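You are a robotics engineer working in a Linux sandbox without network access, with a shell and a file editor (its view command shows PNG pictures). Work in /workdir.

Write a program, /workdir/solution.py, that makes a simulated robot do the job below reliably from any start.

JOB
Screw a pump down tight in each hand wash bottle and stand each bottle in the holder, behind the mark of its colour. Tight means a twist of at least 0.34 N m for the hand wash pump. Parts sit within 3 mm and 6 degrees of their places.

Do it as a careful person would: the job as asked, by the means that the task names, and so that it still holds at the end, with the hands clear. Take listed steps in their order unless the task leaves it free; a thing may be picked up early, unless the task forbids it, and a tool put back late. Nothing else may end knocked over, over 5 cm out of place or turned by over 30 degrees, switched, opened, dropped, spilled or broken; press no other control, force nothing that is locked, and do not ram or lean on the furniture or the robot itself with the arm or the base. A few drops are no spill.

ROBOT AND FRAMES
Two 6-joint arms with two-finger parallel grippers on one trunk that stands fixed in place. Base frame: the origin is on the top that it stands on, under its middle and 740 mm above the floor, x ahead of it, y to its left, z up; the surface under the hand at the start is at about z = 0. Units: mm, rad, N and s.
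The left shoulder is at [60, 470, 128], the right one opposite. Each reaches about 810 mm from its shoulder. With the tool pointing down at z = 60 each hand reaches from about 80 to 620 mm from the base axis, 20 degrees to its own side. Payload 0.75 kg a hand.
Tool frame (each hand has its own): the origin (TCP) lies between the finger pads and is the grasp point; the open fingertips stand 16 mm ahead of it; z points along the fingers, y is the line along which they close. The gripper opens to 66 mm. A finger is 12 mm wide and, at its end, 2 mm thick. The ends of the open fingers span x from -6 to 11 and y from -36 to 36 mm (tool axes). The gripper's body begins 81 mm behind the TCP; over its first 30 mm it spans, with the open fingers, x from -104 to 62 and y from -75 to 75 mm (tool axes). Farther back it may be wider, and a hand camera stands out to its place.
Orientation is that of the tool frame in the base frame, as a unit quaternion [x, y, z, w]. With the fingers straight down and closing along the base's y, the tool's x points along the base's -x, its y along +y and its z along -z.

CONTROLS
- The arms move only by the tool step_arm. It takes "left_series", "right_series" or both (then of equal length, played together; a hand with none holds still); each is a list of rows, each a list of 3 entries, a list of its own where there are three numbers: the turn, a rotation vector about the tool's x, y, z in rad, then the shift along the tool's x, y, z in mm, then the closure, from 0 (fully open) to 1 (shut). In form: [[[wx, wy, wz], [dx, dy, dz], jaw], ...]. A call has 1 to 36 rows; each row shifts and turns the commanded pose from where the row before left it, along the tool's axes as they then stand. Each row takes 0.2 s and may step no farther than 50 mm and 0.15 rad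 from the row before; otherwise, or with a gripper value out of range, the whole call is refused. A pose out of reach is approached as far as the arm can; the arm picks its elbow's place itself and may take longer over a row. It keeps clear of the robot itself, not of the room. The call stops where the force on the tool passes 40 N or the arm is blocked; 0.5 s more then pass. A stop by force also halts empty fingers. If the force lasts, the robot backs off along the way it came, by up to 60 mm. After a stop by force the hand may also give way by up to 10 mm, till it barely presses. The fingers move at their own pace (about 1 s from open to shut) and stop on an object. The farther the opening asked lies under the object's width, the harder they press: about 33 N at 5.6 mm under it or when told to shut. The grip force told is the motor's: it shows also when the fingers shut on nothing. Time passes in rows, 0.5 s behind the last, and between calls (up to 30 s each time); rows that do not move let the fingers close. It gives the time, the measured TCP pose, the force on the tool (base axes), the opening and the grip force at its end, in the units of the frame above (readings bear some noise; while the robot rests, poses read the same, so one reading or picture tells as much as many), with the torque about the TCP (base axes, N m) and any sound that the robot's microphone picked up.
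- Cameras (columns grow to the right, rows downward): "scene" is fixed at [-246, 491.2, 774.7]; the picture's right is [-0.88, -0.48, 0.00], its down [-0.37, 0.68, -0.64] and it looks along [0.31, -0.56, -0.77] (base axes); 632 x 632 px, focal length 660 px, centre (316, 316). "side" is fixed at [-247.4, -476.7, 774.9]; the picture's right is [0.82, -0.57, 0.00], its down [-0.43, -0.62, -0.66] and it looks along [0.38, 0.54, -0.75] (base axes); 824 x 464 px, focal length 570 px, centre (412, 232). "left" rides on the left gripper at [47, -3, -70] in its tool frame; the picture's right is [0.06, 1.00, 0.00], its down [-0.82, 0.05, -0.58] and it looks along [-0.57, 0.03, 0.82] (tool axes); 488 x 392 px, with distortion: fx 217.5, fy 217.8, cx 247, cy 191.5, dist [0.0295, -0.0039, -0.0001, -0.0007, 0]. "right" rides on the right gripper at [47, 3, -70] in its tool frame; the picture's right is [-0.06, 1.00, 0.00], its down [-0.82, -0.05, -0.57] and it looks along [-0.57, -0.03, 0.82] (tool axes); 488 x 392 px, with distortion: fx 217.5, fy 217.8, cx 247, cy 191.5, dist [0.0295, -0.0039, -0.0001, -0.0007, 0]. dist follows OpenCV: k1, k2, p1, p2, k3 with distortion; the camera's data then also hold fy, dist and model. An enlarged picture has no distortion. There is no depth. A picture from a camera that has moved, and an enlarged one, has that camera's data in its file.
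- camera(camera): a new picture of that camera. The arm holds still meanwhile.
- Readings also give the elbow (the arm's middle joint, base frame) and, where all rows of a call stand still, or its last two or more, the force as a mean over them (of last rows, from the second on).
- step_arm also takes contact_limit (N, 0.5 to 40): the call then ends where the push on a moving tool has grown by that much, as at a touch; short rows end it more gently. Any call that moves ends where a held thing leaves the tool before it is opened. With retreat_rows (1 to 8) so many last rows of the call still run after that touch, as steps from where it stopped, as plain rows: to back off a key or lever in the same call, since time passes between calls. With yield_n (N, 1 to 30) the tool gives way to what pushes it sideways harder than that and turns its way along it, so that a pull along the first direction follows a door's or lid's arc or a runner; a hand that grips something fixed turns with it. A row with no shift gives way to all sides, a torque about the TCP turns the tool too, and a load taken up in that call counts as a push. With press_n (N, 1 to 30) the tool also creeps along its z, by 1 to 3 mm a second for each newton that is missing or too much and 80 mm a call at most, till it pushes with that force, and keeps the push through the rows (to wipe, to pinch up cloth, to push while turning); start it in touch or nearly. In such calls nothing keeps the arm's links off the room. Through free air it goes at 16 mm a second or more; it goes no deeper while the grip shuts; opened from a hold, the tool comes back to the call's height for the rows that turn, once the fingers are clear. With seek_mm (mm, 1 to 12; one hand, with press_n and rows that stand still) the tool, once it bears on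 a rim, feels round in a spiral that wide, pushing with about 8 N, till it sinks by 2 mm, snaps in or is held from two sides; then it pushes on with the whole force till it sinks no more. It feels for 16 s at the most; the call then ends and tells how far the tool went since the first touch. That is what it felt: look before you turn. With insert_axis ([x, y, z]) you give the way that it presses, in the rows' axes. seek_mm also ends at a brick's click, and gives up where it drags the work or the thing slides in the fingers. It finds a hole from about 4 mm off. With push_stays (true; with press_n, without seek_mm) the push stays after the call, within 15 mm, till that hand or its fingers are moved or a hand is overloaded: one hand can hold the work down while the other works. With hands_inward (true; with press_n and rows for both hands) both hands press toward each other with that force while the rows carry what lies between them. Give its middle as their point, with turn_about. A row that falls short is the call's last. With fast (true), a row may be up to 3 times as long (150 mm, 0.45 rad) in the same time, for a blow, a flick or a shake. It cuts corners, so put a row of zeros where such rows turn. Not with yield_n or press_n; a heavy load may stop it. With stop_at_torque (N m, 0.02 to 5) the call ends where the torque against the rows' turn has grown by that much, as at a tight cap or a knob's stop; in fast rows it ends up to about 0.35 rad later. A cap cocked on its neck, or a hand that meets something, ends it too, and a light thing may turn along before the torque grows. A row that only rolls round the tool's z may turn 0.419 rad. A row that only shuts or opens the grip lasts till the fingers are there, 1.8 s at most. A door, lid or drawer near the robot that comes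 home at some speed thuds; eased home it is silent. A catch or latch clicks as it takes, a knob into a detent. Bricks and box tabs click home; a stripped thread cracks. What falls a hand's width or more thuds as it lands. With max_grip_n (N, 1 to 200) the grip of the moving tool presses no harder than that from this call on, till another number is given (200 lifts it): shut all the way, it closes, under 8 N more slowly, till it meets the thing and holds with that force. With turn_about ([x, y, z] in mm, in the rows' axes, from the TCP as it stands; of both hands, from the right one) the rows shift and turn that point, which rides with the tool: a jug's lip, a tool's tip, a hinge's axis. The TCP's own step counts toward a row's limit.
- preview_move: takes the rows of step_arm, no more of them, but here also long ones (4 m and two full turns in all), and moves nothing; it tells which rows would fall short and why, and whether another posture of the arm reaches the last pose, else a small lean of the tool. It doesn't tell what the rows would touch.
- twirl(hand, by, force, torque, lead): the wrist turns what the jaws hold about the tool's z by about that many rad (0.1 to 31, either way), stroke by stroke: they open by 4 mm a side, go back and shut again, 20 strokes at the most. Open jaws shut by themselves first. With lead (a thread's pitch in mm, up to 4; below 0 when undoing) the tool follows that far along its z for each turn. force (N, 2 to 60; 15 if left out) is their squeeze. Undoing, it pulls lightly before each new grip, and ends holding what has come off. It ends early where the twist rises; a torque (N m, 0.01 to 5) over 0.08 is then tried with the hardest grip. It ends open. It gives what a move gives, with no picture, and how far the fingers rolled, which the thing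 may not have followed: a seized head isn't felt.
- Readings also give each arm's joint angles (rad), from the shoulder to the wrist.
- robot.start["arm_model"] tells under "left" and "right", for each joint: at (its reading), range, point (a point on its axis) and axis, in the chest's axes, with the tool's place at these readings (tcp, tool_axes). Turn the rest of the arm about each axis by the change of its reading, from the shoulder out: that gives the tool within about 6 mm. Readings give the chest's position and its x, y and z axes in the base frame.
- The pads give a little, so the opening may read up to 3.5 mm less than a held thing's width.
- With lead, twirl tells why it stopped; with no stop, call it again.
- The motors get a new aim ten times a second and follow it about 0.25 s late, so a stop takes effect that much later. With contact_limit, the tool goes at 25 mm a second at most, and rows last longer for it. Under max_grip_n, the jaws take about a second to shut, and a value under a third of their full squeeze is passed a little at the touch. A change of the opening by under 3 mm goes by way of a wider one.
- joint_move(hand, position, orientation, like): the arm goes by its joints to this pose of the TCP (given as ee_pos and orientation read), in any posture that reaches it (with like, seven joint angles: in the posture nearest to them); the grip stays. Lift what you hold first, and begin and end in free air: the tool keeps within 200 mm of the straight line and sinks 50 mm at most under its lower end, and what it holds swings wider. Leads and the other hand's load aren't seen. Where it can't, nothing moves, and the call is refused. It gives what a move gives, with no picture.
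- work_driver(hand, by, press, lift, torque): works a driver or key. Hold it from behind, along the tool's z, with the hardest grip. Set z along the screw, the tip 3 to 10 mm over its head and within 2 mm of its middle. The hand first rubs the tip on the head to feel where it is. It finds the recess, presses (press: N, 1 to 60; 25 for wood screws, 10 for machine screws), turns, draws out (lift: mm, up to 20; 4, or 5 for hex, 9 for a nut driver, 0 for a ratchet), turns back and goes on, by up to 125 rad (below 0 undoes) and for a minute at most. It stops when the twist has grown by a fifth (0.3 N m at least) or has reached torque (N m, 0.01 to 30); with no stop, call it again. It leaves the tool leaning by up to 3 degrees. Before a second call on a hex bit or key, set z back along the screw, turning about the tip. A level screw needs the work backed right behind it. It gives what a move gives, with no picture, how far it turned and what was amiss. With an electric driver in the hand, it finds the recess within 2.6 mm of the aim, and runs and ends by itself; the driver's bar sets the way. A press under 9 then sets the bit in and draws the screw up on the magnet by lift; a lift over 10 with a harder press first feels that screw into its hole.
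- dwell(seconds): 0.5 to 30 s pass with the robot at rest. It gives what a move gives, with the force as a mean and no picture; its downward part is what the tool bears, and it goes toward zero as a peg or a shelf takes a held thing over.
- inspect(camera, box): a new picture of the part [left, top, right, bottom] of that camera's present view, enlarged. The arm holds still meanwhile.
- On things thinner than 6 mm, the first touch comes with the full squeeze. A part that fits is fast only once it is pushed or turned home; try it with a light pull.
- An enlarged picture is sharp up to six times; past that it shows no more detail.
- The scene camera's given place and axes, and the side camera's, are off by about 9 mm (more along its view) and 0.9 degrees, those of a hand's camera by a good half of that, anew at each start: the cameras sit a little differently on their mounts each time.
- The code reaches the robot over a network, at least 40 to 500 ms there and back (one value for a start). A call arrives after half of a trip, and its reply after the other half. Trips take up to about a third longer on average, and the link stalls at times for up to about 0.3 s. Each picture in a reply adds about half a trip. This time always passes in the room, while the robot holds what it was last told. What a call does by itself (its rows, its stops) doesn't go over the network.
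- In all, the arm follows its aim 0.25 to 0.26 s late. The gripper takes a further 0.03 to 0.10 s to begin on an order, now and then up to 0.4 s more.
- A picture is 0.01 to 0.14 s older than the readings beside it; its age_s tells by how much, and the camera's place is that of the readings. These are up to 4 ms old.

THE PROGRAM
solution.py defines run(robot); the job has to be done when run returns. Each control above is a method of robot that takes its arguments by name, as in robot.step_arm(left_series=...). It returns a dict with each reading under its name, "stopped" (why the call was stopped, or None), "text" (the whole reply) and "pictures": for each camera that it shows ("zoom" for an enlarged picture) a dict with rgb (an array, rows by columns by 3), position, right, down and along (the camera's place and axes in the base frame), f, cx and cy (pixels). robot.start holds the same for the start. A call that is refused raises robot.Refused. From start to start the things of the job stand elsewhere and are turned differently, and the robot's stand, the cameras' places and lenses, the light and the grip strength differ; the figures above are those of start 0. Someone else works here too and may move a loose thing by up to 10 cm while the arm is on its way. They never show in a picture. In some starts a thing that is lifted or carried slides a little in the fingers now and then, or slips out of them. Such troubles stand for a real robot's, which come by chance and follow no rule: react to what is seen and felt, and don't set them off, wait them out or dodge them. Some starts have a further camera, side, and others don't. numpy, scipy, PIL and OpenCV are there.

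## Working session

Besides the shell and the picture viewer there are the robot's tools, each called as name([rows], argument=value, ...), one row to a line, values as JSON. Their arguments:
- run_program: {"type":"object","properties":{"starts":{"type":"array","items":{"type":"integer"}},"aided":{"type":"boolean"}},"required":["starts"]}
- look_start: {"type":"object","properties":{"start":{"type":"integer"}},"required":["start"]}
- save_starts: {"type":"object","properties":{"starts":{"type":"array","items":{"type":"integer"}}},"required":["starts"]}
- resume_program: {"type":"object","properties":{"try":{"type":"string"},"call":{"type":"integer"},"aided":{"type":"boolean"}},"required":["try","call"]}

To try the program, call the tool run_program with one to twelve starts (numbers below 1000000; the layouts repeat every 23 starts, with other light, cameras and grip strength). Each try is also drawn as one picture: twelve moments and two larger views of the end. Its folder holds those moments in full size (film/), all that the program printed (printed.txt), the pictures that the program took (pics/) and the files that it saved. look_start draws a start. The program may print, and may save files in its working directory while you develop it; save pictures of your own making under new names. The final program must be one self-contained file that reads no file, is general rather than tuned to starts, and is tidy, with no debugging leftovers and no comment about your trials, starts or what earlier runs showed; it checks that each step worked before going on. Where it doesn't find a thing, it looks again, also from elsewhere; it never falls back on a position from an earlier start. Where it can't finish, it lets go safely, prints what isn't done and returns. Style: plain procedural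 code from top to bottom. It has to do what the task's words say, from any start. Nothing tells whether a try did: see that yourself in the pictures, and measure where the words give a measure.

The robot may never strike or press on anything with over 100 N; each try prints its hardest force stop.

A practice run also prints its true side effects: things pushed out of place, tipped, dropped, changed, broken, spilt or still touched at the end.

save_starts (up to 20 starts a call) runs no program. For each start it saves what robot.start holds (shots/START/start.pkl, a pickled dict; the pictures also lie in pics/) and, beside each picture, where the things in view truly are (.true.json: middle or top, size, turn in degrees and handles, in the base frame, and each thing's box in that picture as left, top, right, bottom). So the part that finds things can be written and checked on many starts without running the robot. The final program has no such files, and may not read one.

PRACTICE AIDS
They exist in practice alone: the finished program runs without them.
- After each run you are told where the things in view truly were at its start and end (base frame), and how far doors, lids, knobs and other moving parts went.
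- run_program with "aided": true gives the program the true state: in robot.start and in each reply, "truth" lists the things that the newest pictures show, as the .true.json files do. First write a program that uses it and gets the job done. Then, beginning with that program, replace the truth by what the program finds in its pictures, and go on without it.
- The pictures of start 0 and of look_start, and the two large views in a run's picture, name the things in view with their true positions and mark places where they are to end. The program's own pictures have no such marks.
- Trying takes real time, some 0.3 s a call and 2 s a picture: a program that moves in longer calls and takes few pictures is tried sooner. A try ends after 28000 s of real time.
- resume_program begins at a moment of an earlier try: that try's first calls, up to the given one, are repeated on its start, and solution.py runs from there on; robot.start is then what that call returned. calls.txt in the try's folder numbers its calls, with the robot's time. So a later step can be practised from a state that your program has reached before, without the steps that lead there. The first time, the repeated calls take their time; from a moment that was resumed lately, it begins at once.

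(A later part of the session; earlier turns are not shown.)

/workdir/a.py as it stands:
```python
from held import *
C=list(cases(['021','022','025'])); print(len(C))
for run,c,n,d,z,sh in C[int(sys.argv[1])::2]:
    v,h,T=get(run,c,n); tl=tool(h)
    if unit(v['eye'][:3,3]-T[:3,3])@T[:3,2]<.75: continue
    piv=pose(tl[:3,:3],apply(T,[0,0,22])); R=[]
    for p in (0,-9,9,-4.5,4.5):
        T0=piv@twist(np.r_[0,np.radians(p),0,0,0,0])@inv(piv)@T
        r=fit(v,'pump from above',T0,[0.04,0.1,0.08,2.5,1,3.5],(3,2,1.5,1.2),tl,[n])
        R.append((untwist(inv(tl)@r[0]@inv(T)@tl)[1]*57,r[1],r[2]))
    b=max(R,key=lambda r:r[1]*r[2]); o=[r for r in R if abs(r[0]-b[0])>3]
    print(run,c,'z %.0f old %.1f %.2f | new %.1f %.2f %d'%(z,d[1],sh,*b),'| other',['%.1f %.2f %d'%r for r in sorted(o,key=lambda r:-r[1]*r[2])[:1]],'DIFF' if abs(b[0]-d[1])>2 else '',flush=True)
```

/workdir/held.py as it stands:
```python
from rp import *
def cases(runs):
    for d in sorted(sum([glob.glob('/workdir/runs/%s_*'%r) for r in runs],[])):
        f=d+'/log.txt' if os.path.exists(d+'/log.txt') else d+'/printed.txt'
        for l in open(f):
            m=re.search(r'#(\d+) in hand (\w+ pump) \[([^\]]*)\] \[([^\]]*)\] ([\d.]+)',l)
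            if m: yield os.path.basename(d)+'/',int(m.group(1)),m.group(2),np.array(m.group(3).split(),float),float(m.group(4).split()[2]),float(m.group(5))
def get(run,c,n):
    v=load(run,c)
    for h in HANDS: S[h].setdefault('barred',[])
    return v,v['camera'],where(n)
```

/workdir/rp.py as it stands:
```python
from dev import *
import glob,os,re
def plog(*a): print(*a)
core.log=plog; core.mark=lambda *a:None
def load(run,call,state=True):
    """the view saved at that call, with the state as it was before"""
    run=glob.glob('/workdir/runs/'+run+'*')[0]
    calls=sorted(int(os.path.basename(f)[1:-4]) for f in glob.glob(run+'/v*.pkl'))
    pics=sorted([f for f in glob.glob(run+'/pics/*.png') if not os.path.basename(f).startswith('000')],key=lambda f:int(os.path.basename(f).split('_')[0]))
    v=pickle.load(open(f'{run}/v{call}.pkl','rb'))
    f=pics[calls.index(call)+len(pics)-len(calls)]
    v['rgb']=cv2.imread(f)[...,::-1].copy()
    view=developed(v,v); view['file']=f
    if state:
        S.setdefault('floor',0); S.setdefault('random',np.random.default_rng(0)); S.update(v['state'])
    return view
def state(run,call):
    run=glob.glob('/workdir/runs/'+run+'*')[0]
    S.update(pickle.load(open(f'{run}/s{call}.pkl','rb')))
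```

```bash
cd /workdir && sed -i "s#run=glob.glob('/workdir/runs/'+run+'\*')\[0\]#run=sorted(glob.glob('/workdir/runs/'+run+'*'))[0]#" rp.py && sed -i "s#os.path.basename(d)+'/'#os.path.basename(d)#" held.py; export OPENBLAS_NUM_THREADS=1; (python3 a.py 0 > p1.out & python3 a.py 1 > p2.out; wait); cat p1.out p2.out | sort -k1,1 -k2,2n | cut -c1-120
```

```text
021_start10 153 z 45 old -0.2 0.96 | new -0.0 0.83 127 | other ['-8.3 0.57 136'] 
021_start10 155 z 227 old -1.8 0.77 | new -2.0 0.83 134 | other ['5.5 0.70 114'] 
021_start10 159 z 202 old 0.0 0.75 | new -2.9 0.79 139 | other ['5.3 0.71 114'] DIFF
021_start10 161 z 149 old -0.1 0.82 | new -1.6 0.89 114 | other ['6.3 0.71 109'] 
021_start10 165 z 126 old -0.8 0.80 | new -0.4 0.90 115 | other ['6.0 0.74 109'] 
021_start10 167 z 119 old 0.4 0.83 | new 0.2 0.89 115 | other [] 
021_start10 169 z 229 old 0.1 0.86 | new -1.0 0.85 134 | other ['-5.2 0.72 142'] 
021_start10 173 z 201 old 1.0 0.85 | new -3.2 0.80 137 | other ['5.7 0.69 114'] DIFF
021_start10 175 z 149 old -1.1 0.84 | new -3.1 0.92 112 | other ['6.8 0.74 107'] DIFF
021_start10 177 z 123 old 7.0 0.86 | new -0.6 0.93 115 | other ['7.1 0.73 109'] DIFF
021_start10 179 z 117 old 1.5 0.95 | new -7.0 0.94 117 | other ['1.3 0.77 107'] DIFF
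021_start10 181 z 230 old 0.8 0.88 | new -7.3 0.84 131 | other ['-2.2 0.73 120'] DIFF
021_start10 187 z 201 old 0.2 0.88 | new -8.2 0.87 132 | other ['-0.2 0.76 113'] DIFF
021_start10 189 z 146 old -7.8 0.84 | new -16.4 0.78 140 | other ['-2.6 0.59 115'] DIFF
021_start10 191 z 229 old -0.7 0.67 | new -5.2 0.59 148 | other ['0.9 0.60 136'] DIFF
021_start10 303 z 49 old -0.1 0.97 | new -0.1 0.86 137 | other ['9.0 0.65 116'] 
021_start10 306 z 227 old -0.1 0.95 | new -2.1 0.91 145 | other ['8.8 0.75 112'] 
021_start10 313 z 201 old 0.0 0.95 | new -2.5 0.90 147 | other ['8.7 0.72 111'] DIFF
021_start10 315 z 150 old -1.4 0.96 | new -2.6 0.98 117 | other ['8.5 0.81 98'] 
021_start10 317 z 126 old 0.0 0.90 | new -2.0 0.96 115 | other ['6.2 0.78 108'] 
021_start10 319 z 113 old 1.4 0.88 | new -1.4 0.97 115 | other ['6.0 0.80 99'] DIFF
021_start10 426 z 45 old 0.7 0.97 | new 0.8 0.82 116 | other ['-6.5 0.65 119'] 
021_start10 428 z 228 old 0.3 0.78 | new -1.4 0.77 117 | other ['-7.3 0.65 117'] 
021_start10 433 z 201 old -0.1 0.82 | new -1.9 0.81 113 | other ['4.0 0.77 100'] 
021_start10 435 z 150 old -1.8 0.92 | new -0.9 0.85 105 | other ['4.5 0.78 98'] 
021_start10 440 z 127 old -0.7 0.84 | new 0.1 0.90 102 | other ['-6.5 0.75 101'] 
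021_start10 442 z 119 old -5.5 0.81 | new -6.0 0.91 114 | other ['14.4 0.66 118'] 
021_start10 444 z 228 old 2.3 0.87 | new 0.9 0.83 128 | other ['-6.0 0.61 125'] 
021_start10 450 z 203 old 0.3 0.79 | new -1.5 0.78 131 | other ['-5.5 0.65 133'] 
021_start10 452 z 150 old 0.1 0.84 | new -1.5 0.85 110 | other ['5.6 0.77 102'] 
021_start10 455 z 123 old 6.2 0.82 | new -1.9 0.89 108 | other ['5.8 0.77 101'] DIFF
021_start10 457 z 117 old 2.1 0.91 | new -6.5 0.92 106 | other ['1.0 0.83 102'] DIFF
021_start10 459 z 231 old 1.2 0.85 | new -6.9 0.91 124 | other ['-2.4 0.71 113'] DIFF
021_start10 464 z 206 old -0.3 0.85 | new -8.8 0.86 128 | other ['-3.3 0.75 112'] DIFF
021_start10 523 z 45 old 0.3 0.96 | new 0.4 0.82 116 | other ['-6.2 0.68 119'] 
021_start10 525 z 228 old -0.7 0.78 | new -3.2 0.78 124 | other ['-8.1 0.64 124'] DIFF
021_start10 530 z 201 old -0.4 0.79 | new -1.7 0.80 123 | other ['4.4 0.75 105'] 
021_start10 533 z 149 old -1.1 0.81 | new -1.8 0.90 104 | other ['5.0 0.76 102'] 
021_start10 536 z 126 old -1.1 0.77 | new -0.3 0.90 106 | other ['5.8 0.78 102'] 
021_start10 538 z 119 old -2.1 0.76 | new -2.8 0.89 112 | other ['0.2 0.75 106'] 
021_start10 540 z 229 old -0.3 0.83 | new -1.4 0.82 134 | other ['5.4 0.59 121'] 
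021_start10 546 z 208 old 1.9 0.84 | new 1.1 0.83 124 | other ['5.7 0.61 115'] 
021_start10 548 z 232 old 0.1 0.82 | new -1.2 0.80 125 | other ['-4.6 0.65 128'] 
021_start10 552 z 204 old -0.6 0.79 | new -0.9 0.79 126 | other ['-4.8 0.68 127'] 
021_start10 554 z 151 old 0.7 0.81 | new -0.5 0.87 106 | other ['-4.7 0.78 102'] 
021_start10 557 z 127 old -0.3 0.78 | new -0.5 0.89 108 | other ['5.4 0.75 101'] 
021_start10 559 z 120 old -1.1 0.80 | new -1.6 0.88 107 | other ['5.4 0.75 100'] 
021_start10 561 z 232 old 0.2 0.83 | new -0.2 0.83 126 | other ['-6.0 0.64 129'] 
021_start10 611 z 46 old 1.1 0.95 | new 1.4 0.81 114 | other ['-6.4 0.66 119'] 
021_start10 614 z 230 old -0.2 0.81 | new -2.6 0.76 126 | other ['-5.9 0.69 123'] DIFF
021_start10 619 z 202 old -0.7 0.80 | new -4.5 0.81 127 | other ['-1.3 0.81 117'] DIFF
021_start10 621 z 150 old -0.2 0.91 | new -0.9 0.88 102 | other ['6.5 0.70 98'] 
021_start10 623 z 126 old 0.2 0.88 | new 0.8 0.89 104 | other ['-8.2 0.74 103'] 
021_start10 625 z 119 old 0.8 0.80 | new -0.2 0.88 102 | other ['-7.2 0.74 100'] 
021_start10 627 z 230 old -0.8 0.79 | new -1.5 0.82 112 | other ['-7.6 0.68 119'] 
021_start10 632 z 203 old 0.5 0.75 | new 0.0 0.77 111 | other ['-6.1 0.70 119'] 
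021_start10 634 z 150 old -1.4 0.86 | new -1.6 0.88 102 | other ['4.5 0.74 98'] 
021_start10 640 z 126 old 0.5 0.78 | new 0.8 0.90 102 | other ['-4.8 0.72 102'] 
021_start10 642 z 120 old -1.8 0.80 | new -2.2 0.93 106 | other ['-9.5 0.69 107'] 
021_start10 644 z 230 old -0.2 0.75 | new -1.1 0.79 123 | other ['-5.7 0.66 125'] 
021_start10 651 z 203 old 0.1 0.75 | new -3.0 0.76 126 | other ['5.0 0.72 107'] DIFF
021_start10 657 z 151 old -0.8 0.84 | new -1.0 0.86 107 | other ['5.1 0.76 102'] 
021_start10 660 z 126 old -0.8 0.78 | new 0.5 0.84 107 | other ['-3.9 0.73 104'] 
021_start10 662 z 113 old 1.5 0.76 | new 0.5 0.87 107 | other ['-8.8 0.74 107'] 
021_start8 144 z 45 old 0.7 0.99 | new 0.7 0.88 120 | other [] 
021_start8 147 z 230 old -0.0 0.98 | new -0.9 0.94 121 | other ['5.3 0.86 103'] 
021_start8 152 z 201 old -0.2 0.99 | new -1.2 0.99 118 | other ['6.1 0.83 99'] 
021_start8 155 z 150 old 0.0 0.92 | new -0.9 0.99 108 | other ['6.4 0.83 99'] 
021_start8 157 z 124 old 6.8 0.99 | new -0.3 0.99 109 | other ['6.4 0.83 99'] DIFF
021_start8 159 z 231 old 1.3 0.99 | new -5.2 0.97 114 | other ['16.4 0.90 94'] DIFF
021_start8 163 z 208 old -0.8 0.97 | new -7.7 1.00 116 | other ['-1.6 0.84 103'] DIFF
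021_start8 165 z 231 old 0.0 0.96 | new -7.0 0.99 119 | other ['14.7 0.91 97'] DIFF
021_start8 169 z 203 old -0.2 0.98 | new -7.2 0.99 119 | other ['14.5 0.94 96'] DIFF
021_start8 171 z 153 old -18.9 1.00 | new -17.4 0.97 143 | other ['5.6 0.70 120'] 
021_start8 173 z 231 old -1.8 0.94 | new -1.8 0.95 152 | other ['6.8 0.74 134'] 
021_start8 280 z 46 old -0.0 1.00 | new -0.0 0.89 113 | other ['-6.1 0.72 118'] 
021_start8 283 z 226 old 1.5 0.99 | new 1.3 1.00 104 | other ['6.1 0.88 99'] 
021_start8 288 z 202 old 0.2 0.97 | new -0.2 0.98 105 | other ['-4.6 0.81 109'] 
021_start8 292 z 150 old 0.5 0.98 | new -0.6 1.00 102 | other ['3.8 0.89 99'] 
021_start8 297 z 126 old -0.0 0.99 | new -0.7 0.99 103 | other ['3.6 0.91 99'] 
021_start8 299 z 112 old 0.2 0.98 | new -0.5 1.00 102 | other ['3.6 0.90 99'] 
021_start8 416 z 49 old 0.3 1.00 | new 0.2 0.94 134 | other ['7.4 0.71 120'] 
021_start8 419 z 231 old -0.1 0.97 | new -0.0 0.96 133 | other ['7.0 0.76 124'] 
021_start8 424 z 202 old 0.0 0.96 | new 0.0 0.97 133 | other ['8.5 0.79 114'] 
021_start8 426 z 150 old 0.1 0.92 | new -0.1 0.95 113 | other ['8.2 0.84 105'] 
021_start8 428 z 123 old 8.6 0.94 | new -0.3 0.97 113 | other ['8.2 0.83 105'] DIFF
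021_start8 430 z 232 old 3.2 0.97 | new -4.1 0.98 124 | other ['2.3 0.85 107'] DIFF
021_start8 435 z 205 old 0.6 0.96 | new -7.0 0.97 121 | other ['-0.5 0.82 107'] DIFF
021_start8 437 z 153 old -19.1 1.00 | new -18.4 0.99 135 | other ['-10.1 0.77 118'] 
021_start8 439 z 233 old -1.4 0.95 | new -1.4 0.96 150 | other ['5.2 0.74 141'] 
021_start8 443 z 203 old -0.1 0.93 | new -0.1 0.96 152 | other ['9.3 0.72 129'] 
021_start8 445 z 150 old -0.1 0.88 | new -0.4 0.93 124 | other [] 
021_start8 448 z 126 old 0.3 0.86 | new -0.2 0.95 121 | other [] 
021_start8 450 z 113 old 0.2 0.85 | new -0.2 0.95 118 | other [] 
022_start0 120 z 45 old -0.3 0.99 | new -0.2 0.87 109 | other ['-6.7 0.80 118'] 
022_start0 122 z 228 old -0.1 0.98 | new -0.4 0.97 114 | other ['4.6 0.87 102'] 
022_start0 129 z 198 old -0.8 0.97 | new -1.3 0.97 108 | other ['4.9 0.86 100'] 
022_start0 131 z 149 old -0.0 0.92 | new -0.5 0.96 105 | other ['5.8 0.86 100'] 
022_start0 134 z 117 old 0.3 0.93 | new -0.5 0.95 106 | other ['5.6 0.86 100'] 
022_start0 295 z 45 old 0.2 1.00 | new 0.3 0.91 125 | other ['-7.5 0.81 127'] 
022_start0 297 z 229 old -0.1 0.99 | new -0.2 0.98 127 | other ['5.8 0.79 108'] 
022_start0 302 z 197 old -0.1 0.97 | new -0.7 0.99 125 | other ['5.6 0.82 108'] 
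022_start0 304 z 149 old -0.0 0.98 | new -0.4 0.98 119 | other ['5.5 0.82 108'] 
022_start0 311 z 115 old 0.2 0.99 | new -0.6 0.99 120 | other ['5.7 0.80 110'] 
022_start2 215 z 48 old 1.9 0.94 | new 0.6 0.85 115 | other ['-5.3 0.76 119'] 
022_start2 217 z 229 old -0.1 0.97 | new -0.4 0.98 116 | other ['4.5 0.90 107'] 
022_start2 222 z 197 old -0.3 0.98 | new -0.7 0.98 113 | other ['3.9 0.86 104'] 
022_start2 224 z 149 old 0.0 0.99 | new -0.4 0.99 112 | other ['3.5 0.92 106'] 
022_start2 231 z 116 old 0.3 0.96 | new -0.2 0.97 114 | other ['4.2 0.91 111'] 
022_start2 360 z 46 old 0.1 0.98 | new 0.1 0.87 117 | other ['-7.2 0.71 122'] 
022_start2 362 z 232 old -1.3 0.86 | new -2.0 0.90 123 | other ['4.9 0.84 102'] 
022_start2 368 z 196 old -0.0 0.91 | new -0.1 0.92 120 | other ['-7.4 0.67 129'] 
022_start2 370 z 149 old 0.0 0.95 | new -0.3 0.96 114 | other ['5.9 0.85 101'] 
022_start2 376 z 121 old -0.6 0.93 | new -1.9 0.94 116 | other ['5.6 0.83 103'] 
022_start2 378 z 121 old -1.1 0.95 | new -2.1 0.95 118 | other ['5.3 0.82 103'] 
022_start2 380 z 116 old -1.0 0.97 | new -1.6 0.98 116 | other ['5.8 0.83 104'] 
022_start33 149 z 48 old -0.1 0.98 | new -0.0 0.86 115 | other ['-6.4 0.68 116'] 
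022_start33 151 z 231 old -0.4 0.85 | new -1.4 0.85 115 | other ['-5.3 0.70 122'] 
022_start33 155 z 197 old -0.7 0.82 | new -1.9 0.82 115 | other ['-7.5 0.70 122'] 
022_start33 157 z 150 old -1.4 0.92 | new -1.8 0.91 106 | other ['5.2 0.78 100'] 
022_start33 161 z 116 old 1.5 0.95 | new 0.2 0.92 106 | other ['-5.4 0.77 108'] 
022_start33 402 z 48 old -0.1 0.99 | new -0.2 0.91 135 | other ['3.5 0.72 128'] 
022_start33 405 z 230 old 2.0 0.94 | new 2.3 0.95 129 | other ['9.1 0.77 113'] 
022_start33 409 z 196 old 1.3 0.93 | new 1.2 0.95 122 | other ['9.3 0.81 104'] 
022_start33 411 z 148 old -0.2 0.96 | new -1.2 0.98 107 | other ['6.0 0.83 103'] 
022_start33 416 z 115 old -0.0 0.94 | new -0.4 0.96 110 | other ['6.4 0.81 103'] 
022_start4 92 z 47 old 0.0 0.98 | new -0.0 0.85 135 | other [] 
022_start4 95 z 229 old 0.0 0.99 | new 0.1 0.97 131 | other ['7.6 0.81 117'] 
022_start4 99 z 197 old -0.3 0.99 | new -1.1 0.99 130 | other ['7.1 0.81 113'] 
022_start4 101 z 151 old 2.7 0.98 | new 2.0 0.99 110 | other ['9.5 0.82 102'] 
022_start4 107 z 117 old 0.1 0.99 | new -0.5 1.00 109 | other ['7.1 0.80 102'] 
022_start5 229 z 47 old -0.2 1.00 | new -0.2 0.91 129 | other [] 
022_start5 232 z 229 old -0.0 0.96 | new -2.0 0.91 139 | other ['5.6 0.79 115'] 
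022_start5 237 z 197 old -0.4 0.98 | new -1.2 0.97 133 | other ['6.7 0.82 107'] 
022_start5 239 z 151 old 0.6 0.97 | new 0.0 0.93 114 | other ['-3.6 0.90 115'] 
022_start5 246 z 116 old 0.2 0.98 | new -0.5 0.93 115 | other ['7.1 0.79 104'] 
022_start5 353 z 46 old 0.0 1.00 | new 0.1 0.90 105 | other ['-5.3 0.79 117'] 
022_start5 356 z 229 old -0.1 1.00 | new -0.3 1.00 107 | other ['-6.7 0.77 121'] 
022_start5 364 z 197 old -0.1 1.00 | new -0.6 0.99 103 | other ['-6.0 0.78 114'] 
022_start5 366 z 150 old 0.0 1.00 | new -0.6 1.00 103 | other ['4.2 0.86 99'] 
022_start5 372 z 119 old -0.1 1.00 | new -0.6 1.00 103 | other ['4.1 0.87 99'] 
022_start5 374 z 116 old 0.1 1.00 | new -0.5 1.00 103 | other [] 
022_start7 119 z 46 old -0.3 0.95 | new -0.3 0.93 143 | other ['6.9 0.70 129'] 
022_start7 121 z 230 old -0.3 0.98 | new -0.3 0.95 145 | other [] 
022_start7 127 z 197 old -1.6 0.93 | new -0.2 0.95 140 | other [] 
022_start7 129 z 149 old -0.1 0.87 | new -1.3 0.87 120 | other [] 
022_start7 132 z 117 old -0.2 0.90 | new -1.3 0.90 115 | other [] 
022_start7 262 z 46 old 0.2 0.99 | new 0.2 0.88 133 | other ['-7.0 0.76 129'] 
022_start7 265 z 229 old 2.3 0.98 | new 2.3 0.98 120 | other ['7.7 0.83 110'] 
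022_start7 269 z 196 old -1.0 0.99 | new -1.4 0.99 119 | other ['5.6 0.80 104'] 
022_start7 271 z 149 old 0.2 0.96 | new -0.6 0.97 111 | other ['5.8 0.81 103'] 
022_start7 274 z 115 old 0.2 0.98 | new -0.9 0.99 111 | other ['5.7 0.82 104'] 
025_start11 149 z 47 old -0.3 1.00 | new -0.2 0.93 130 | other ['6.1 0.72 103'] 
025_start11 152 z 231 old -0.1 0.99 | new -0.6 0.97 128 | other ['7.3 0.82 103'] 
025_start11 156 z 198 old -0.5 0.95 | new -1.5 0.99 123 | other ['7.1 0.86 101'] 
025_start11 158 z 150 old 0.4 0.99 | new -0.4 0.99 113 | other ['7.4 0.86 103'] 
025_start11 161 z 115 old 0.2 0.99 | new -0.2 1.00 113 | other ['7.2 0.86 102'] 
025_start11 321 z 47 old 0.3 1.00 | new 0.3 0.87 129 | other ['-3.6 0.68 132'] 
025_start11 324 z 230 old -0.0 1.00 | new -1.8 0.96 135 | other ['7.0 0.81 107'] 
025_start11 328 z 197 old -0.3 0.96 | new -1.5 0.98 128 | other ['7.2 0.80 102'] 
025_start11 330 z 149 old 0.1 0.98 | new -1.5 0.98 115 | other ['7.2 0.83 101'] 
025_start11 333 z 116 old 0.1 0.97 | new -1.2 0.98 116 | other ['7.2 0.85 101'] 
025_start12 90 z 46 old -0.1 0.99 | new -0.1 0.85 120 | other [] 
025_start12 93 z 230 old -0.0 0.97 | new -1.2 0.94 123 | other ['-5.7 0.77 128'] 
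025_start12 97 z 197 old -0.1 0.99 | new -1.1 0.99 118 | other ['6.6 0.82 100'] 
025_start12 99 z 149 old -0.2 0.97 | new -0.5 0.98 107 | other ['6.6 0.78 101'] 
025_start12 106 z 117 old 0.3 0.97 | new -0.4 0.97 112 | other ['6.7 0.80 100'] 
025_start12 239 z 46 old 0.1 0.97 | new 0.1 0.84 120 | other ['-5.0 0.60 124'] 
025_start12 242 z 228 old -0.0 0.98 | new -0.2 0.98 119 | other ['-3.4 0.81 126'] 
025_start12 246 z 196 old -0.1 0.98 | new -0.4 0.99 115 | other ['-3.8 0.77 124'] 
025_start12 248 z 149 old 0.2 0.99 | new -0.4 0.99 110 | other ['6.5 0.82 99'] 
025_start12 255 z 115 old 0.0 0.99 | new -0.3 0.99 110 | other ['6.3 0.80 101'] 
025_start13 107 z 46 old -0.0 0.98 | new -0.0 0.88 110 | other ['-6.3 0.69 120'] 
025_start13 109 z 231 old -0.1 0.92 | new -0.3 0.94 116 | other ['4.6 0.85 101'] 
025_start13 114 z 196 old -0.8 0.91 | new -1.6 0.95 113 | other ['4.5 0.86 100'] 
025_start13 116 z 149 old -0.1 0.95 | new -0.7 0.97 108 | other ['5.2 0.87 99'] 
025_start13 120 z 120 old -1.5 0.93 | new -2.5 0.96 107 | other ['4.5 0.85 100'] 
025_start13 122 z 114 old 0.3 0.94 | new -0.4 0.96 111 | other ['5.9 0.86 101'] 
025_start13 285 z 46 old -0.1 0.99 | new -0.0 0.88 112 | other ['-7.8 0.70 124'] 
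025_start13 287 z 229 old -0.1 0.98 | new -0.1 0.98 115 | other ['-4.1 0.77 123'] 
025_start13 292 z 196 old -0.2 0.98 | new -1.1 0.96 114 | other ['5.7 0.83 97'] 
025_start13 294 z 149 old 0.1 1.00 | new -0.6 0.98 107 | other ['5.5 0.83 97'] 
025_start13 301 z 115 old 0.2 0.98 | new -0.3 0.96 110 | other ['6.0 0.81 98'] 
025_start14 124 z 45 old -0.0 1.00 | new 0.0 0.91 121 | other ['-7.2 0.74 127'] 
025_start14 126 z 228 old -1.7 0.81 | new -2.1 0.85 129 | other [] 
025_start14 132 z 198 old 0.3 0.84 | new -0.2 0.86 126 | other [] 
025_start14 134 z 150 old -0.1 0.91 | new -0.7 0.90 113 | other ['4.1 0.74 108'] 
025_start14 141 z 116 old 0.4 0.90 | new -0.7 0.93 112 | other ['4.7 0.71 107'] 
025_start14 310 z 46 old -0.1 0.98 | new -0.1 0.85 124 | other ['-6.8 0.65 123'] 
025_start14 313 z 229 old -4.5 0.97 | new -4.8 0.98 137 | other ['4.1 0.71 124'] 
025_start14 318 z 196 old -0.6 0.99 | new -0.7 0.97 136 | other ['-4.8 0.85 143'] 
025_start14 320 z 148 old -0.8 0.97 | new -2.4 0.97 117 | other [] 
025_start14 326 z 114 old -1.1 0.95 | new -1.1 0.94 115 | other [] 
025_start15 116 z 47 old 0.3 0.96 | new -0.9 0.79 136 | other ['-7.8 0.65 133'] 
025_start15 119 z 231 old -1.8 0.92 | new -1.9 0.92 131 | other ['4.5 0.75 117'] 
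025_start15 123 z 198 old 0.0 0.91 | new -0.6 0.92 127 | other ['6.4 0.80 111'] 
025_start15 125 z 149 old 0.3 0.93 | new -1.7 0.93 113 | other ['6.2 0.82 107'] 
025_start15 128 z 116 old -0.1 0.95 | new -1.2 0.93 114 | other ['6.3 0.80 106'] 
025_start15 262 z 44 old -0.1 0.98 | new -0.1 0.87 122 | other ['-4.2 0.61 125'] 
025_start15 264 z 228 old -2.5 0.69 | new -10.2 0.77 133 | other ['-2.8 0.73 128'] DIFF
025_start15 269 z 208 old -4.2 0.66 | new -7.3 0.83 137 | other ['-11.7 0.77 136'] DIFF
025_start15 271 z 231 old -0.7 0.73 | new -8.8 0.82 140 | other ['-5.3 0.80 143'] DIFF
025_start15 273 z 229 old -3.3 0.82 | new -3.0 0.82 144 | other ['-8.6 0.81 139'] 
025_start15 279 z 198 old -0.8 0.86 | new -0.8 0.82 146 | other ['-7.3 0.72 143'] 
025_start15 281 z 150 old -0.5 0.86 | new -1.5 0.87 123 | other [] 
025_start15 286 z 116 old -0.3 0.89 | new -2.0 0.90 118 | other [] 
025_start18 111 z 45 old 0.1 0.98 | new 0.1 0.85 128 | other ['-5.9 0.69 127'] 
025_start18 113 z 230 old -0.3 0.93 | new -0.7 0.94 130 | other ['-5.9 0.73 132'] 
025_start18 117 z 195 old 8.8 0.99 | new 2.2 0.92 107 | other ['8.3 0.85 97'] DIFF
025_start18 119 z 230 old 0.1 0.95 | new -5.7 0.92 107 | other ['14.1 0.86 94'] DIFF
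025_start18 121 z 232 old 0.1 0.98 | new -6.2 0.94 107 | other ['14.1 0.89 94'] DIFF
025_start18 126 z 208 old -1.7 0.97 | new -9.6 0.92 121 | other ['-5.6 0.75 111'] DIFF
025_start18 128 z 229 old -0.1 0.93 | new -9.1 0.90 122 | other ['-2.4 0.80 108'] DIFF
025_start18 130 z 230 old -0.1 0.93 | new -8.9 0.91 122 | other ['12.6 0.88 98'] DIFF
025_start18 134 z 199 old -0.5 0.96 | new -9.3 0.84 125 | other ['12.9 0.91 99'] DIFF
025_start18 136 z 151 old 0.6 0.81 | new 5.7 0.76 116 | other ['1.9 0.71 117'] DIFF
025_start18 143 z 127 old -39.6 0.96 | new -7.5 0.58 118 | other ['7.7 0.55 114'] DIFF
025_start18 249 z 47 old 0.2 0.98 | new 0.3 0.87 129 | other ['-6.8 0.64 135'] 
025_start18 251 z 227 old 8.2 0.97 | new 2.4 0.91 112 | other ['7.8 0.88 97'] DIFF
025_start18 258 z 208 old -0.4 0.98 | new -9.1 0.91 129 | other ['-2.6 0.81 106'] DIFF
025_start18 260 z 230 old -0.7 0.97 | new -8.9 0.93 127 | other ['-4.8 0.76 113'] DIFF
025_start18 262 z 229 old -0.0 0.93 | new -8.4 0.93 127 | other ['-1.8 0.79 107'] DIFF
025_start18 266 z 197 old -1.1 0.95 | new -8.5 0.94 129 | other ['-2.8 0.77 108'] DIFF
025_start18 268 z 147 old -6.7 0.93 | new -16.1 0.90 143 | other ['-9.4 0.76 121'] DIFF
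025_start18 273 z 120 old 1.0 0.72 | new -11.1 0.71 132 | other ['-7.5 0.64 118'] DIFF
025_start18 275 z 116 old -1.4 0.80 | new -14.8 0.60 123 | other ['0.5 0.68 107'] DIFF
025_start18 322 z 46 old 0.7 0.99 | new 0.7 0.86 118 | other ['-5.1 0.67 131'] 
025_start18 324 z 230 old -0.2 0.92 | new -1.7 0.90 124 | other ['6.1 0.80 101'] 
025_start18 328 z 198 old -0.8 0.93 | new -1.3 0.93 119 | other ['5.5 0.83 103'] 
025_start18 330 z 150 old -0.1 0.95 | new -0.7 0.92 109 | other ['6.3 0.83 103'] 
025_start18 333 z 117 old 0.2 0.96 | new -0.4 0.95 111 | other ['6.4 0.85 103'] 
025_start19 141 z 45 old -0.1 1.00 | new -0.1 0.90 109 | other ['-5.8 0.78 113'] 
025_start19 143 z 231 old -0.3 0.96 | new -0.6 0.97 110 | other ['-6.5 0.77 119'] 
025_start19 151 z 197 old -0.3 0.92 | new -1.1 0.95 105 | other ['4.4 0.93 99'] 
025_start19 153 z 149 old -0.1 0.94 | new -0.6 0.97 106 | other ['-4.7 0.85 108'] 
025_start19 160 z 120 old -2.0 0.89 | new -2.6 0.93 105 | other ['3.6 0.85 95'] 
025_start19 162 z 120 old -1.4 0.92 | new -1.9 0.93 109 | other ['4.8 0.83 100'] 
025_start19 164 z 119 old -0.3 0.91 | new -1.6 0.92 110 | other ['5.9 0.84 100'] 
025_start19 166 z 115 old -0.1 0.95 | new -0.7 0.96 112 | other ['5.8 0.81 99'] 
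025_start19 321 z 45 old 0.1 0.98 | new 0.1 0.87 115 | other ['-5.3 0.73 123'] 
025_start19 323 z 229 old -1.4 0.80 | new -1.8 0.85 118 | other ['-6.0 0.74 126'] 
025_start19 331 z 198 old -0.0 0.86 | new -0.6 0.86 118 | other ['-7.8 0.70 126'] 
025_start19 333 z 151 old -0.4 0.93 | new -1.0 0.95 111 | other ['4.4 0.79 100'] 
025_start19 336 z 117 old 0.4 0.94 | new -0.3 0.95 113 | other ['4.9 0.77 103'] 
025_start20 118 z 46 old -0.2 1.00 | new -0.2 0.95 139 | other ['4.5 0.70 135'] 
025_start20 122 z 232 old 2.9 0.96 | new 1.7 0.95 134 | other ['9.9 0.74 115'] 
025_start20 126 z 198 old -0.0 1.00 | new -1.6 0.98 134 | other ['8.6 0.78 113'] 
025_start20 128 z 150 old 0.4 0.98 | new -1.0 0.96 112 | other ['8.8 0.82 102'] 
025_start20 132 z 116 old 0.2 1.00 | new -0.6 0.96 115 | other ['8.8 0.83 101'] 
025_start20 305 z 45 old -0.1 0.99 | new 0.0 0.88 114 | other ['-5.2 0.71 120'] 
025_start20 308 z 233 old -0.5 1.00 | new -0.4 1.00 132 | other ['-5.5 0.52 132'] 
025_start20 312 z 197 old -0.2 0.98 | new -0.8 0.98 128 | other ['-4.0 0.79 137'] 
025_start20 314 z 149 old -0.2 0.98 | new -0.9 0.99 122 | other ['5.6 0.78 112'] 
025_start20 318 z 117 old -0.0 0.95 | new -1.8 0.97 123 | other ['6.0 0.79 117'] 
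025_start22 123 z 47 old -0.2 0.98 | new -0.2 0.86 123 | other ['-8.0 0.64 121'] 
025_start22 125 z 231 old -1.2 0.93 | new -2.2 0.94 129 | other ['-6.4 0.79 138'] 
025_start22 129 z 197 old -0.7 0.94 | new -0.7 0.96 126 | other ['6.9 0.71 113'] 
025_start22 131 z 149 old 0.2 0.94 | new -0.4 0.96 108 | other ['7.5 0.79 102'] 
025_start22 136 z 115 old 0.0 0.94 | new -1.3 0.96 108 | other ['7.5 0.82 98'] 
025_start22 265 z 45 old 0.1 1.00 | new -7.5 0.78 119 | other ['0.1 0.88 106'] DIFF
025_start22 267 z 228 old -0.1 1.00 | new -0.6 0.97 112 | other ['-6.1 0.78 122'] 
025_start22 271 z 196 old -0.3 0.98 | new -0.8 0.99 106 | other ['4.8 0.84 96'] 
025_start22 273 z 149 old -0.1 1.00 | new -0.8 0.98 105 | other ['-4.8 0.87 110'] 
025_start22 280 z 120 old -1.1 0.99 | new -1.7 0.98 108 | other ['4.6 0.83 96'] 
025_start22 282 z 120 old -0.3 0.98 | new -1.4 0.97 108 | other ['5.4 0.83 97'] 
025_start22 284 z 120 old 0.1 0.98 | new -0.6 0.97 109 | other ['5.9 0.83 96'] 
025_start22 286 z 117 old 0.1 0.98 | new -0.5 0.97 110 | other ['5.8 0.84 96'] 
025_start4 94 z 47 old -0.0 0.99 | new -0.0 0.85 126 | other [] 
025_start4 97 z 230 old -0.0 0.99 | new -0.7 0.92 132 | other ['-4.8 0.82 133'] 
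025_start4 101 z 199 old -0.3 0.98 | new -1.1 0.99 128 | other ['8.2 0.81 109'] 
025_start4 103 z 151 old 0.2 1.00 | new -0.4 0.97 109 | other ['8.0 0.82 103'] 
025_start4 110 z 117 old 0.2 1.00 | new -0.5 0.99 110 | other ['7.8 0.78 104'] 
025_start4 261 z 46 old -0.3 0.99 | new -0.2 0.88 117 | other ['-7.0 0.76 123'] 
025_start4 263 z 231 old -0.1 0.91 | new -0.2 0.91 118 | other ['-4.8 0.72 124'] 
025_start4 267 z 196 old -0.8 0.86 | new -1.8 0.88 115 | other ['-5.1 0.70 118'] 
025_start4 269 z 150 old 0.6 0.91 | new -1.0 0.92 106 | other ['6.9 0.83 98'] 
025_start4 276 z 115 old 7.1 0.98 | new -2.0 0.88 107 | other ['6.8 0.83 97'] DIFF
025_start6 136 z 45 old 0.0 1.00 | new 0.0 0.95 137 | other ['-3.8 0.65 137'] 
025_start6 138 z 229 old -0.9 0.90 | new -2.1 0.91 136 | other ['-6.0 0.84 141'] 
025_start6 142 z 198 old -0.9 0.90 | new -1.8 0.90 135 | other ['6.1 0.77 112'] 
025_start6 144 z 150 old -0.1 0.90 | new -1.2 0.92 117 | other ['6.7 0.82 105'] 
025_start6 147 z 119 old 0.3 0.94 | new -1.0 0.93 118 | other ['6.7 0.82 106'] 
025_start6 149 z 116 old -0.0 0.91 | new -0.9 0.93 118 | other ['6.1 0.78 108'] 
025_start6 273 z 47 old 0.1 1.00 | new 0.1 0.91 119 | other ['-7.5 0.76 124'] 
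025_start6 276 z 231 old -0.1 0.99 | new -0.1 1.00 117 | other ['5.1 0.84 103'] 
025_start6 284 z 198 old -0.1 1.00 | new -0.5 1.00 116 | other ['-5.3 0.75 124'] 
025_start6 286 z 150 old 2.5 1.00 | new 1.6 1.00 115 | other ['6.0 0.87 104'] 
025_start6 290 z 117 old -0.1 1.00 | new -0.6 1.00 114 | other ['3.4 0.86 106'] 
025_start9 150 z 51 old -0.2 1.00 | new -0.2 0.95 141 | other [] 
025_start9 153 z 231 old 0.0 0.97 | new -0.2 0.97 140 | other ['8.3 0.77 124'] 
025_start9 157 z 197 old -0.2 0.96 | new -0.1 0.96 135 | other ['7.2 0.74 120'] 
025_start9 159 z 149 old -0.3 0.94 | new -0.5 0.95 116 | other [] 
025_start9 166 z 119 old 0.2 0.99 | new 0.5 0.98 115 | other [] 
025_start9 168 z 117 old -0.0 0.97 | new -1.0 0.96 117 | other [] 
025_start9 300 z 47 old 0.0 0.97 | new 0.1 0.84 122 | other ['-5.8 0.66 128'] 
025_start9 302 z 229 old -0.0 0.98 | new -1.0 0.94 126 | other ['5.3 0.82 104'] 
025_start9 307 z 197 old -0.2 0.97 | new -1.0 0.97 122 | other ['-4.4 0.77 130'] 
025_start9 309 z 150 old 0.2 1.00 | new -0.2 0.99 113 | other ['-4.0 0.88 116'] 
025_start9 312 z 118 old -0.0 0.98 | new -1.1 0.98 116 | other ['6.2 0.82 100'] 
025_start9 314 z 117 old 0.1 0.98 | new -0.6 0.98 116 | other ['6.4 0.80 101'] 
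355
355
```

```bash
cd /workdir && ls && wc -l src/*.py && cat build.sh x_dev.py
```

```text
C008.pkl
C015.pkl
__pycache__
a.py
all.pkl
b.py
bg
build.sh
core.py
dev.py
ed.py
em.py
guard.pkl
held.py
lay.py
lib.py
lib0.py
mont.py
old
p.out
p1.out
p2.out
par.sh
pics
pnp.py
pnp1.pkl
pnp10.pkl
pnp17.pkl
pnp8.pkl
pv.py
rp.py
runs
shots
show.sh
solution.py
src
start0
sum.sh
t.py
t2.py
t3.py
t4.py
v
vis.py
x1.py
x_dev.py
   95 src/10_head.py
   83 src/20_kin.py
  117 src/30_move.py
  204 src/40_room.py
  255 src/50_see.py
  141 src/55_find.py
   49 src/60_cal.py
  194 src/65_look.py
  232 src/70_plan.py
  383 src/80_work.py
  103 src/90_main.py
 1856 total
#!/bin/bash
# build.sh [extra]: core.py = src/*.py; solution.py = core + extra
cd /workdir; cat src/*.py > core.py
if [ -n "$1" ]; then cat core.py "$@" > solution.py; else cp core.py solution.py; fi
python3 -m py_compile solution.py

import pickle,sys,time,traceback
np.set_printoptions(precision=2,suppress=True,linewidth=200)
def log(*a):
    with open('log.txt','a') as f: print('%6.1f'%S['now'].get('time_s',0),'#%d'%CALLS[0],*[fmt(x) for x in a],file=f)
def fmt(x):
    if isinstance(x,(tuple,list)): return '('+' '.join(fmt(y) for y in x)+')'
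    if isinstance(x,np.ndarray) and x.shape==(4,4): return str(untwist(x))
    if isinstance(x,float): return '%.2f'%x
    return str(x)
def save_state(name='state.pkl'):
    pickle.dump({k:v for k,v in S.items() if k!='robot'},open(name,'wb'))
def mark(text):
    if 'robot' in S: save_state('s%d.pkl'%CALLS[0])
    log('MARK',text,'cpu %.0f'%time.process_time(),{n:(T[:3,3].round(1).tolist()) for n,T in S['things'].items()})
CALLS=[0]
class Counting:
    def __init__(s,r): s.r=r; s.start=r.start; s.Refused=r.Refused
    def __getattr__(s,k):
        f=getattr(s.r,k)
        def g(**kw):
            r=f(**kw); CALLS[0]+=1
            if r.get('stopped'): log('   STOP',r['stopped'])
            known=('time_s','left_','right_','chest','left joints allow','right joints allow','stops so far')
            extra=[l for l in r.get('text','').split('\n') if l and not l.startswith(known)]
            if extra and k=='step_arm': log('   TEXT',str(extra)[:300])
            return r
        return g
def load_state(robot,path,calls=0):
    S.update(pickle.load(open(path,'rb'))); S['robot']=Counting(robot); CALLS[0]=calls
    if 'left_ee_pos' in robot.start: S['now']=robot.start
def ft(hand):
    n=S['now']; return 'F',np.array(n.get(hand+'_mean force',n[hand+'_contact_force'])),'M',np.array(n[hand+'_torque']),'w',n[hand+'_grip_width'],n[hand+'_grip_force']
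def snap(*cams):
    for c in cams:
        if c in S['lens']: S['robot'].camera(camera=c)
_picture=picture
def picture(camera,points=None):
    v=_picture(camera,points)
    pickle.dump(dict({k:x for k,x in v.items() if k not in ('rgb','light','white','blue','purple')},state={k:S[k] for k in ('things','collar','tight','now','left','right')}),open('v%d.pkl'%CALLS[0],'wb'))
    return v
_let_go=let_go
def let_go():
    log('Trouble:',sys.exc_info()[1],'@','>'.join(f.name for f in traceback.extract_tb(sys.exc_info()[2])[1:])); mark('trouble'); _let_go(); mark('let go')
_run=run
def run(robot):
    _run(Counting(robot)); mark('end')
```

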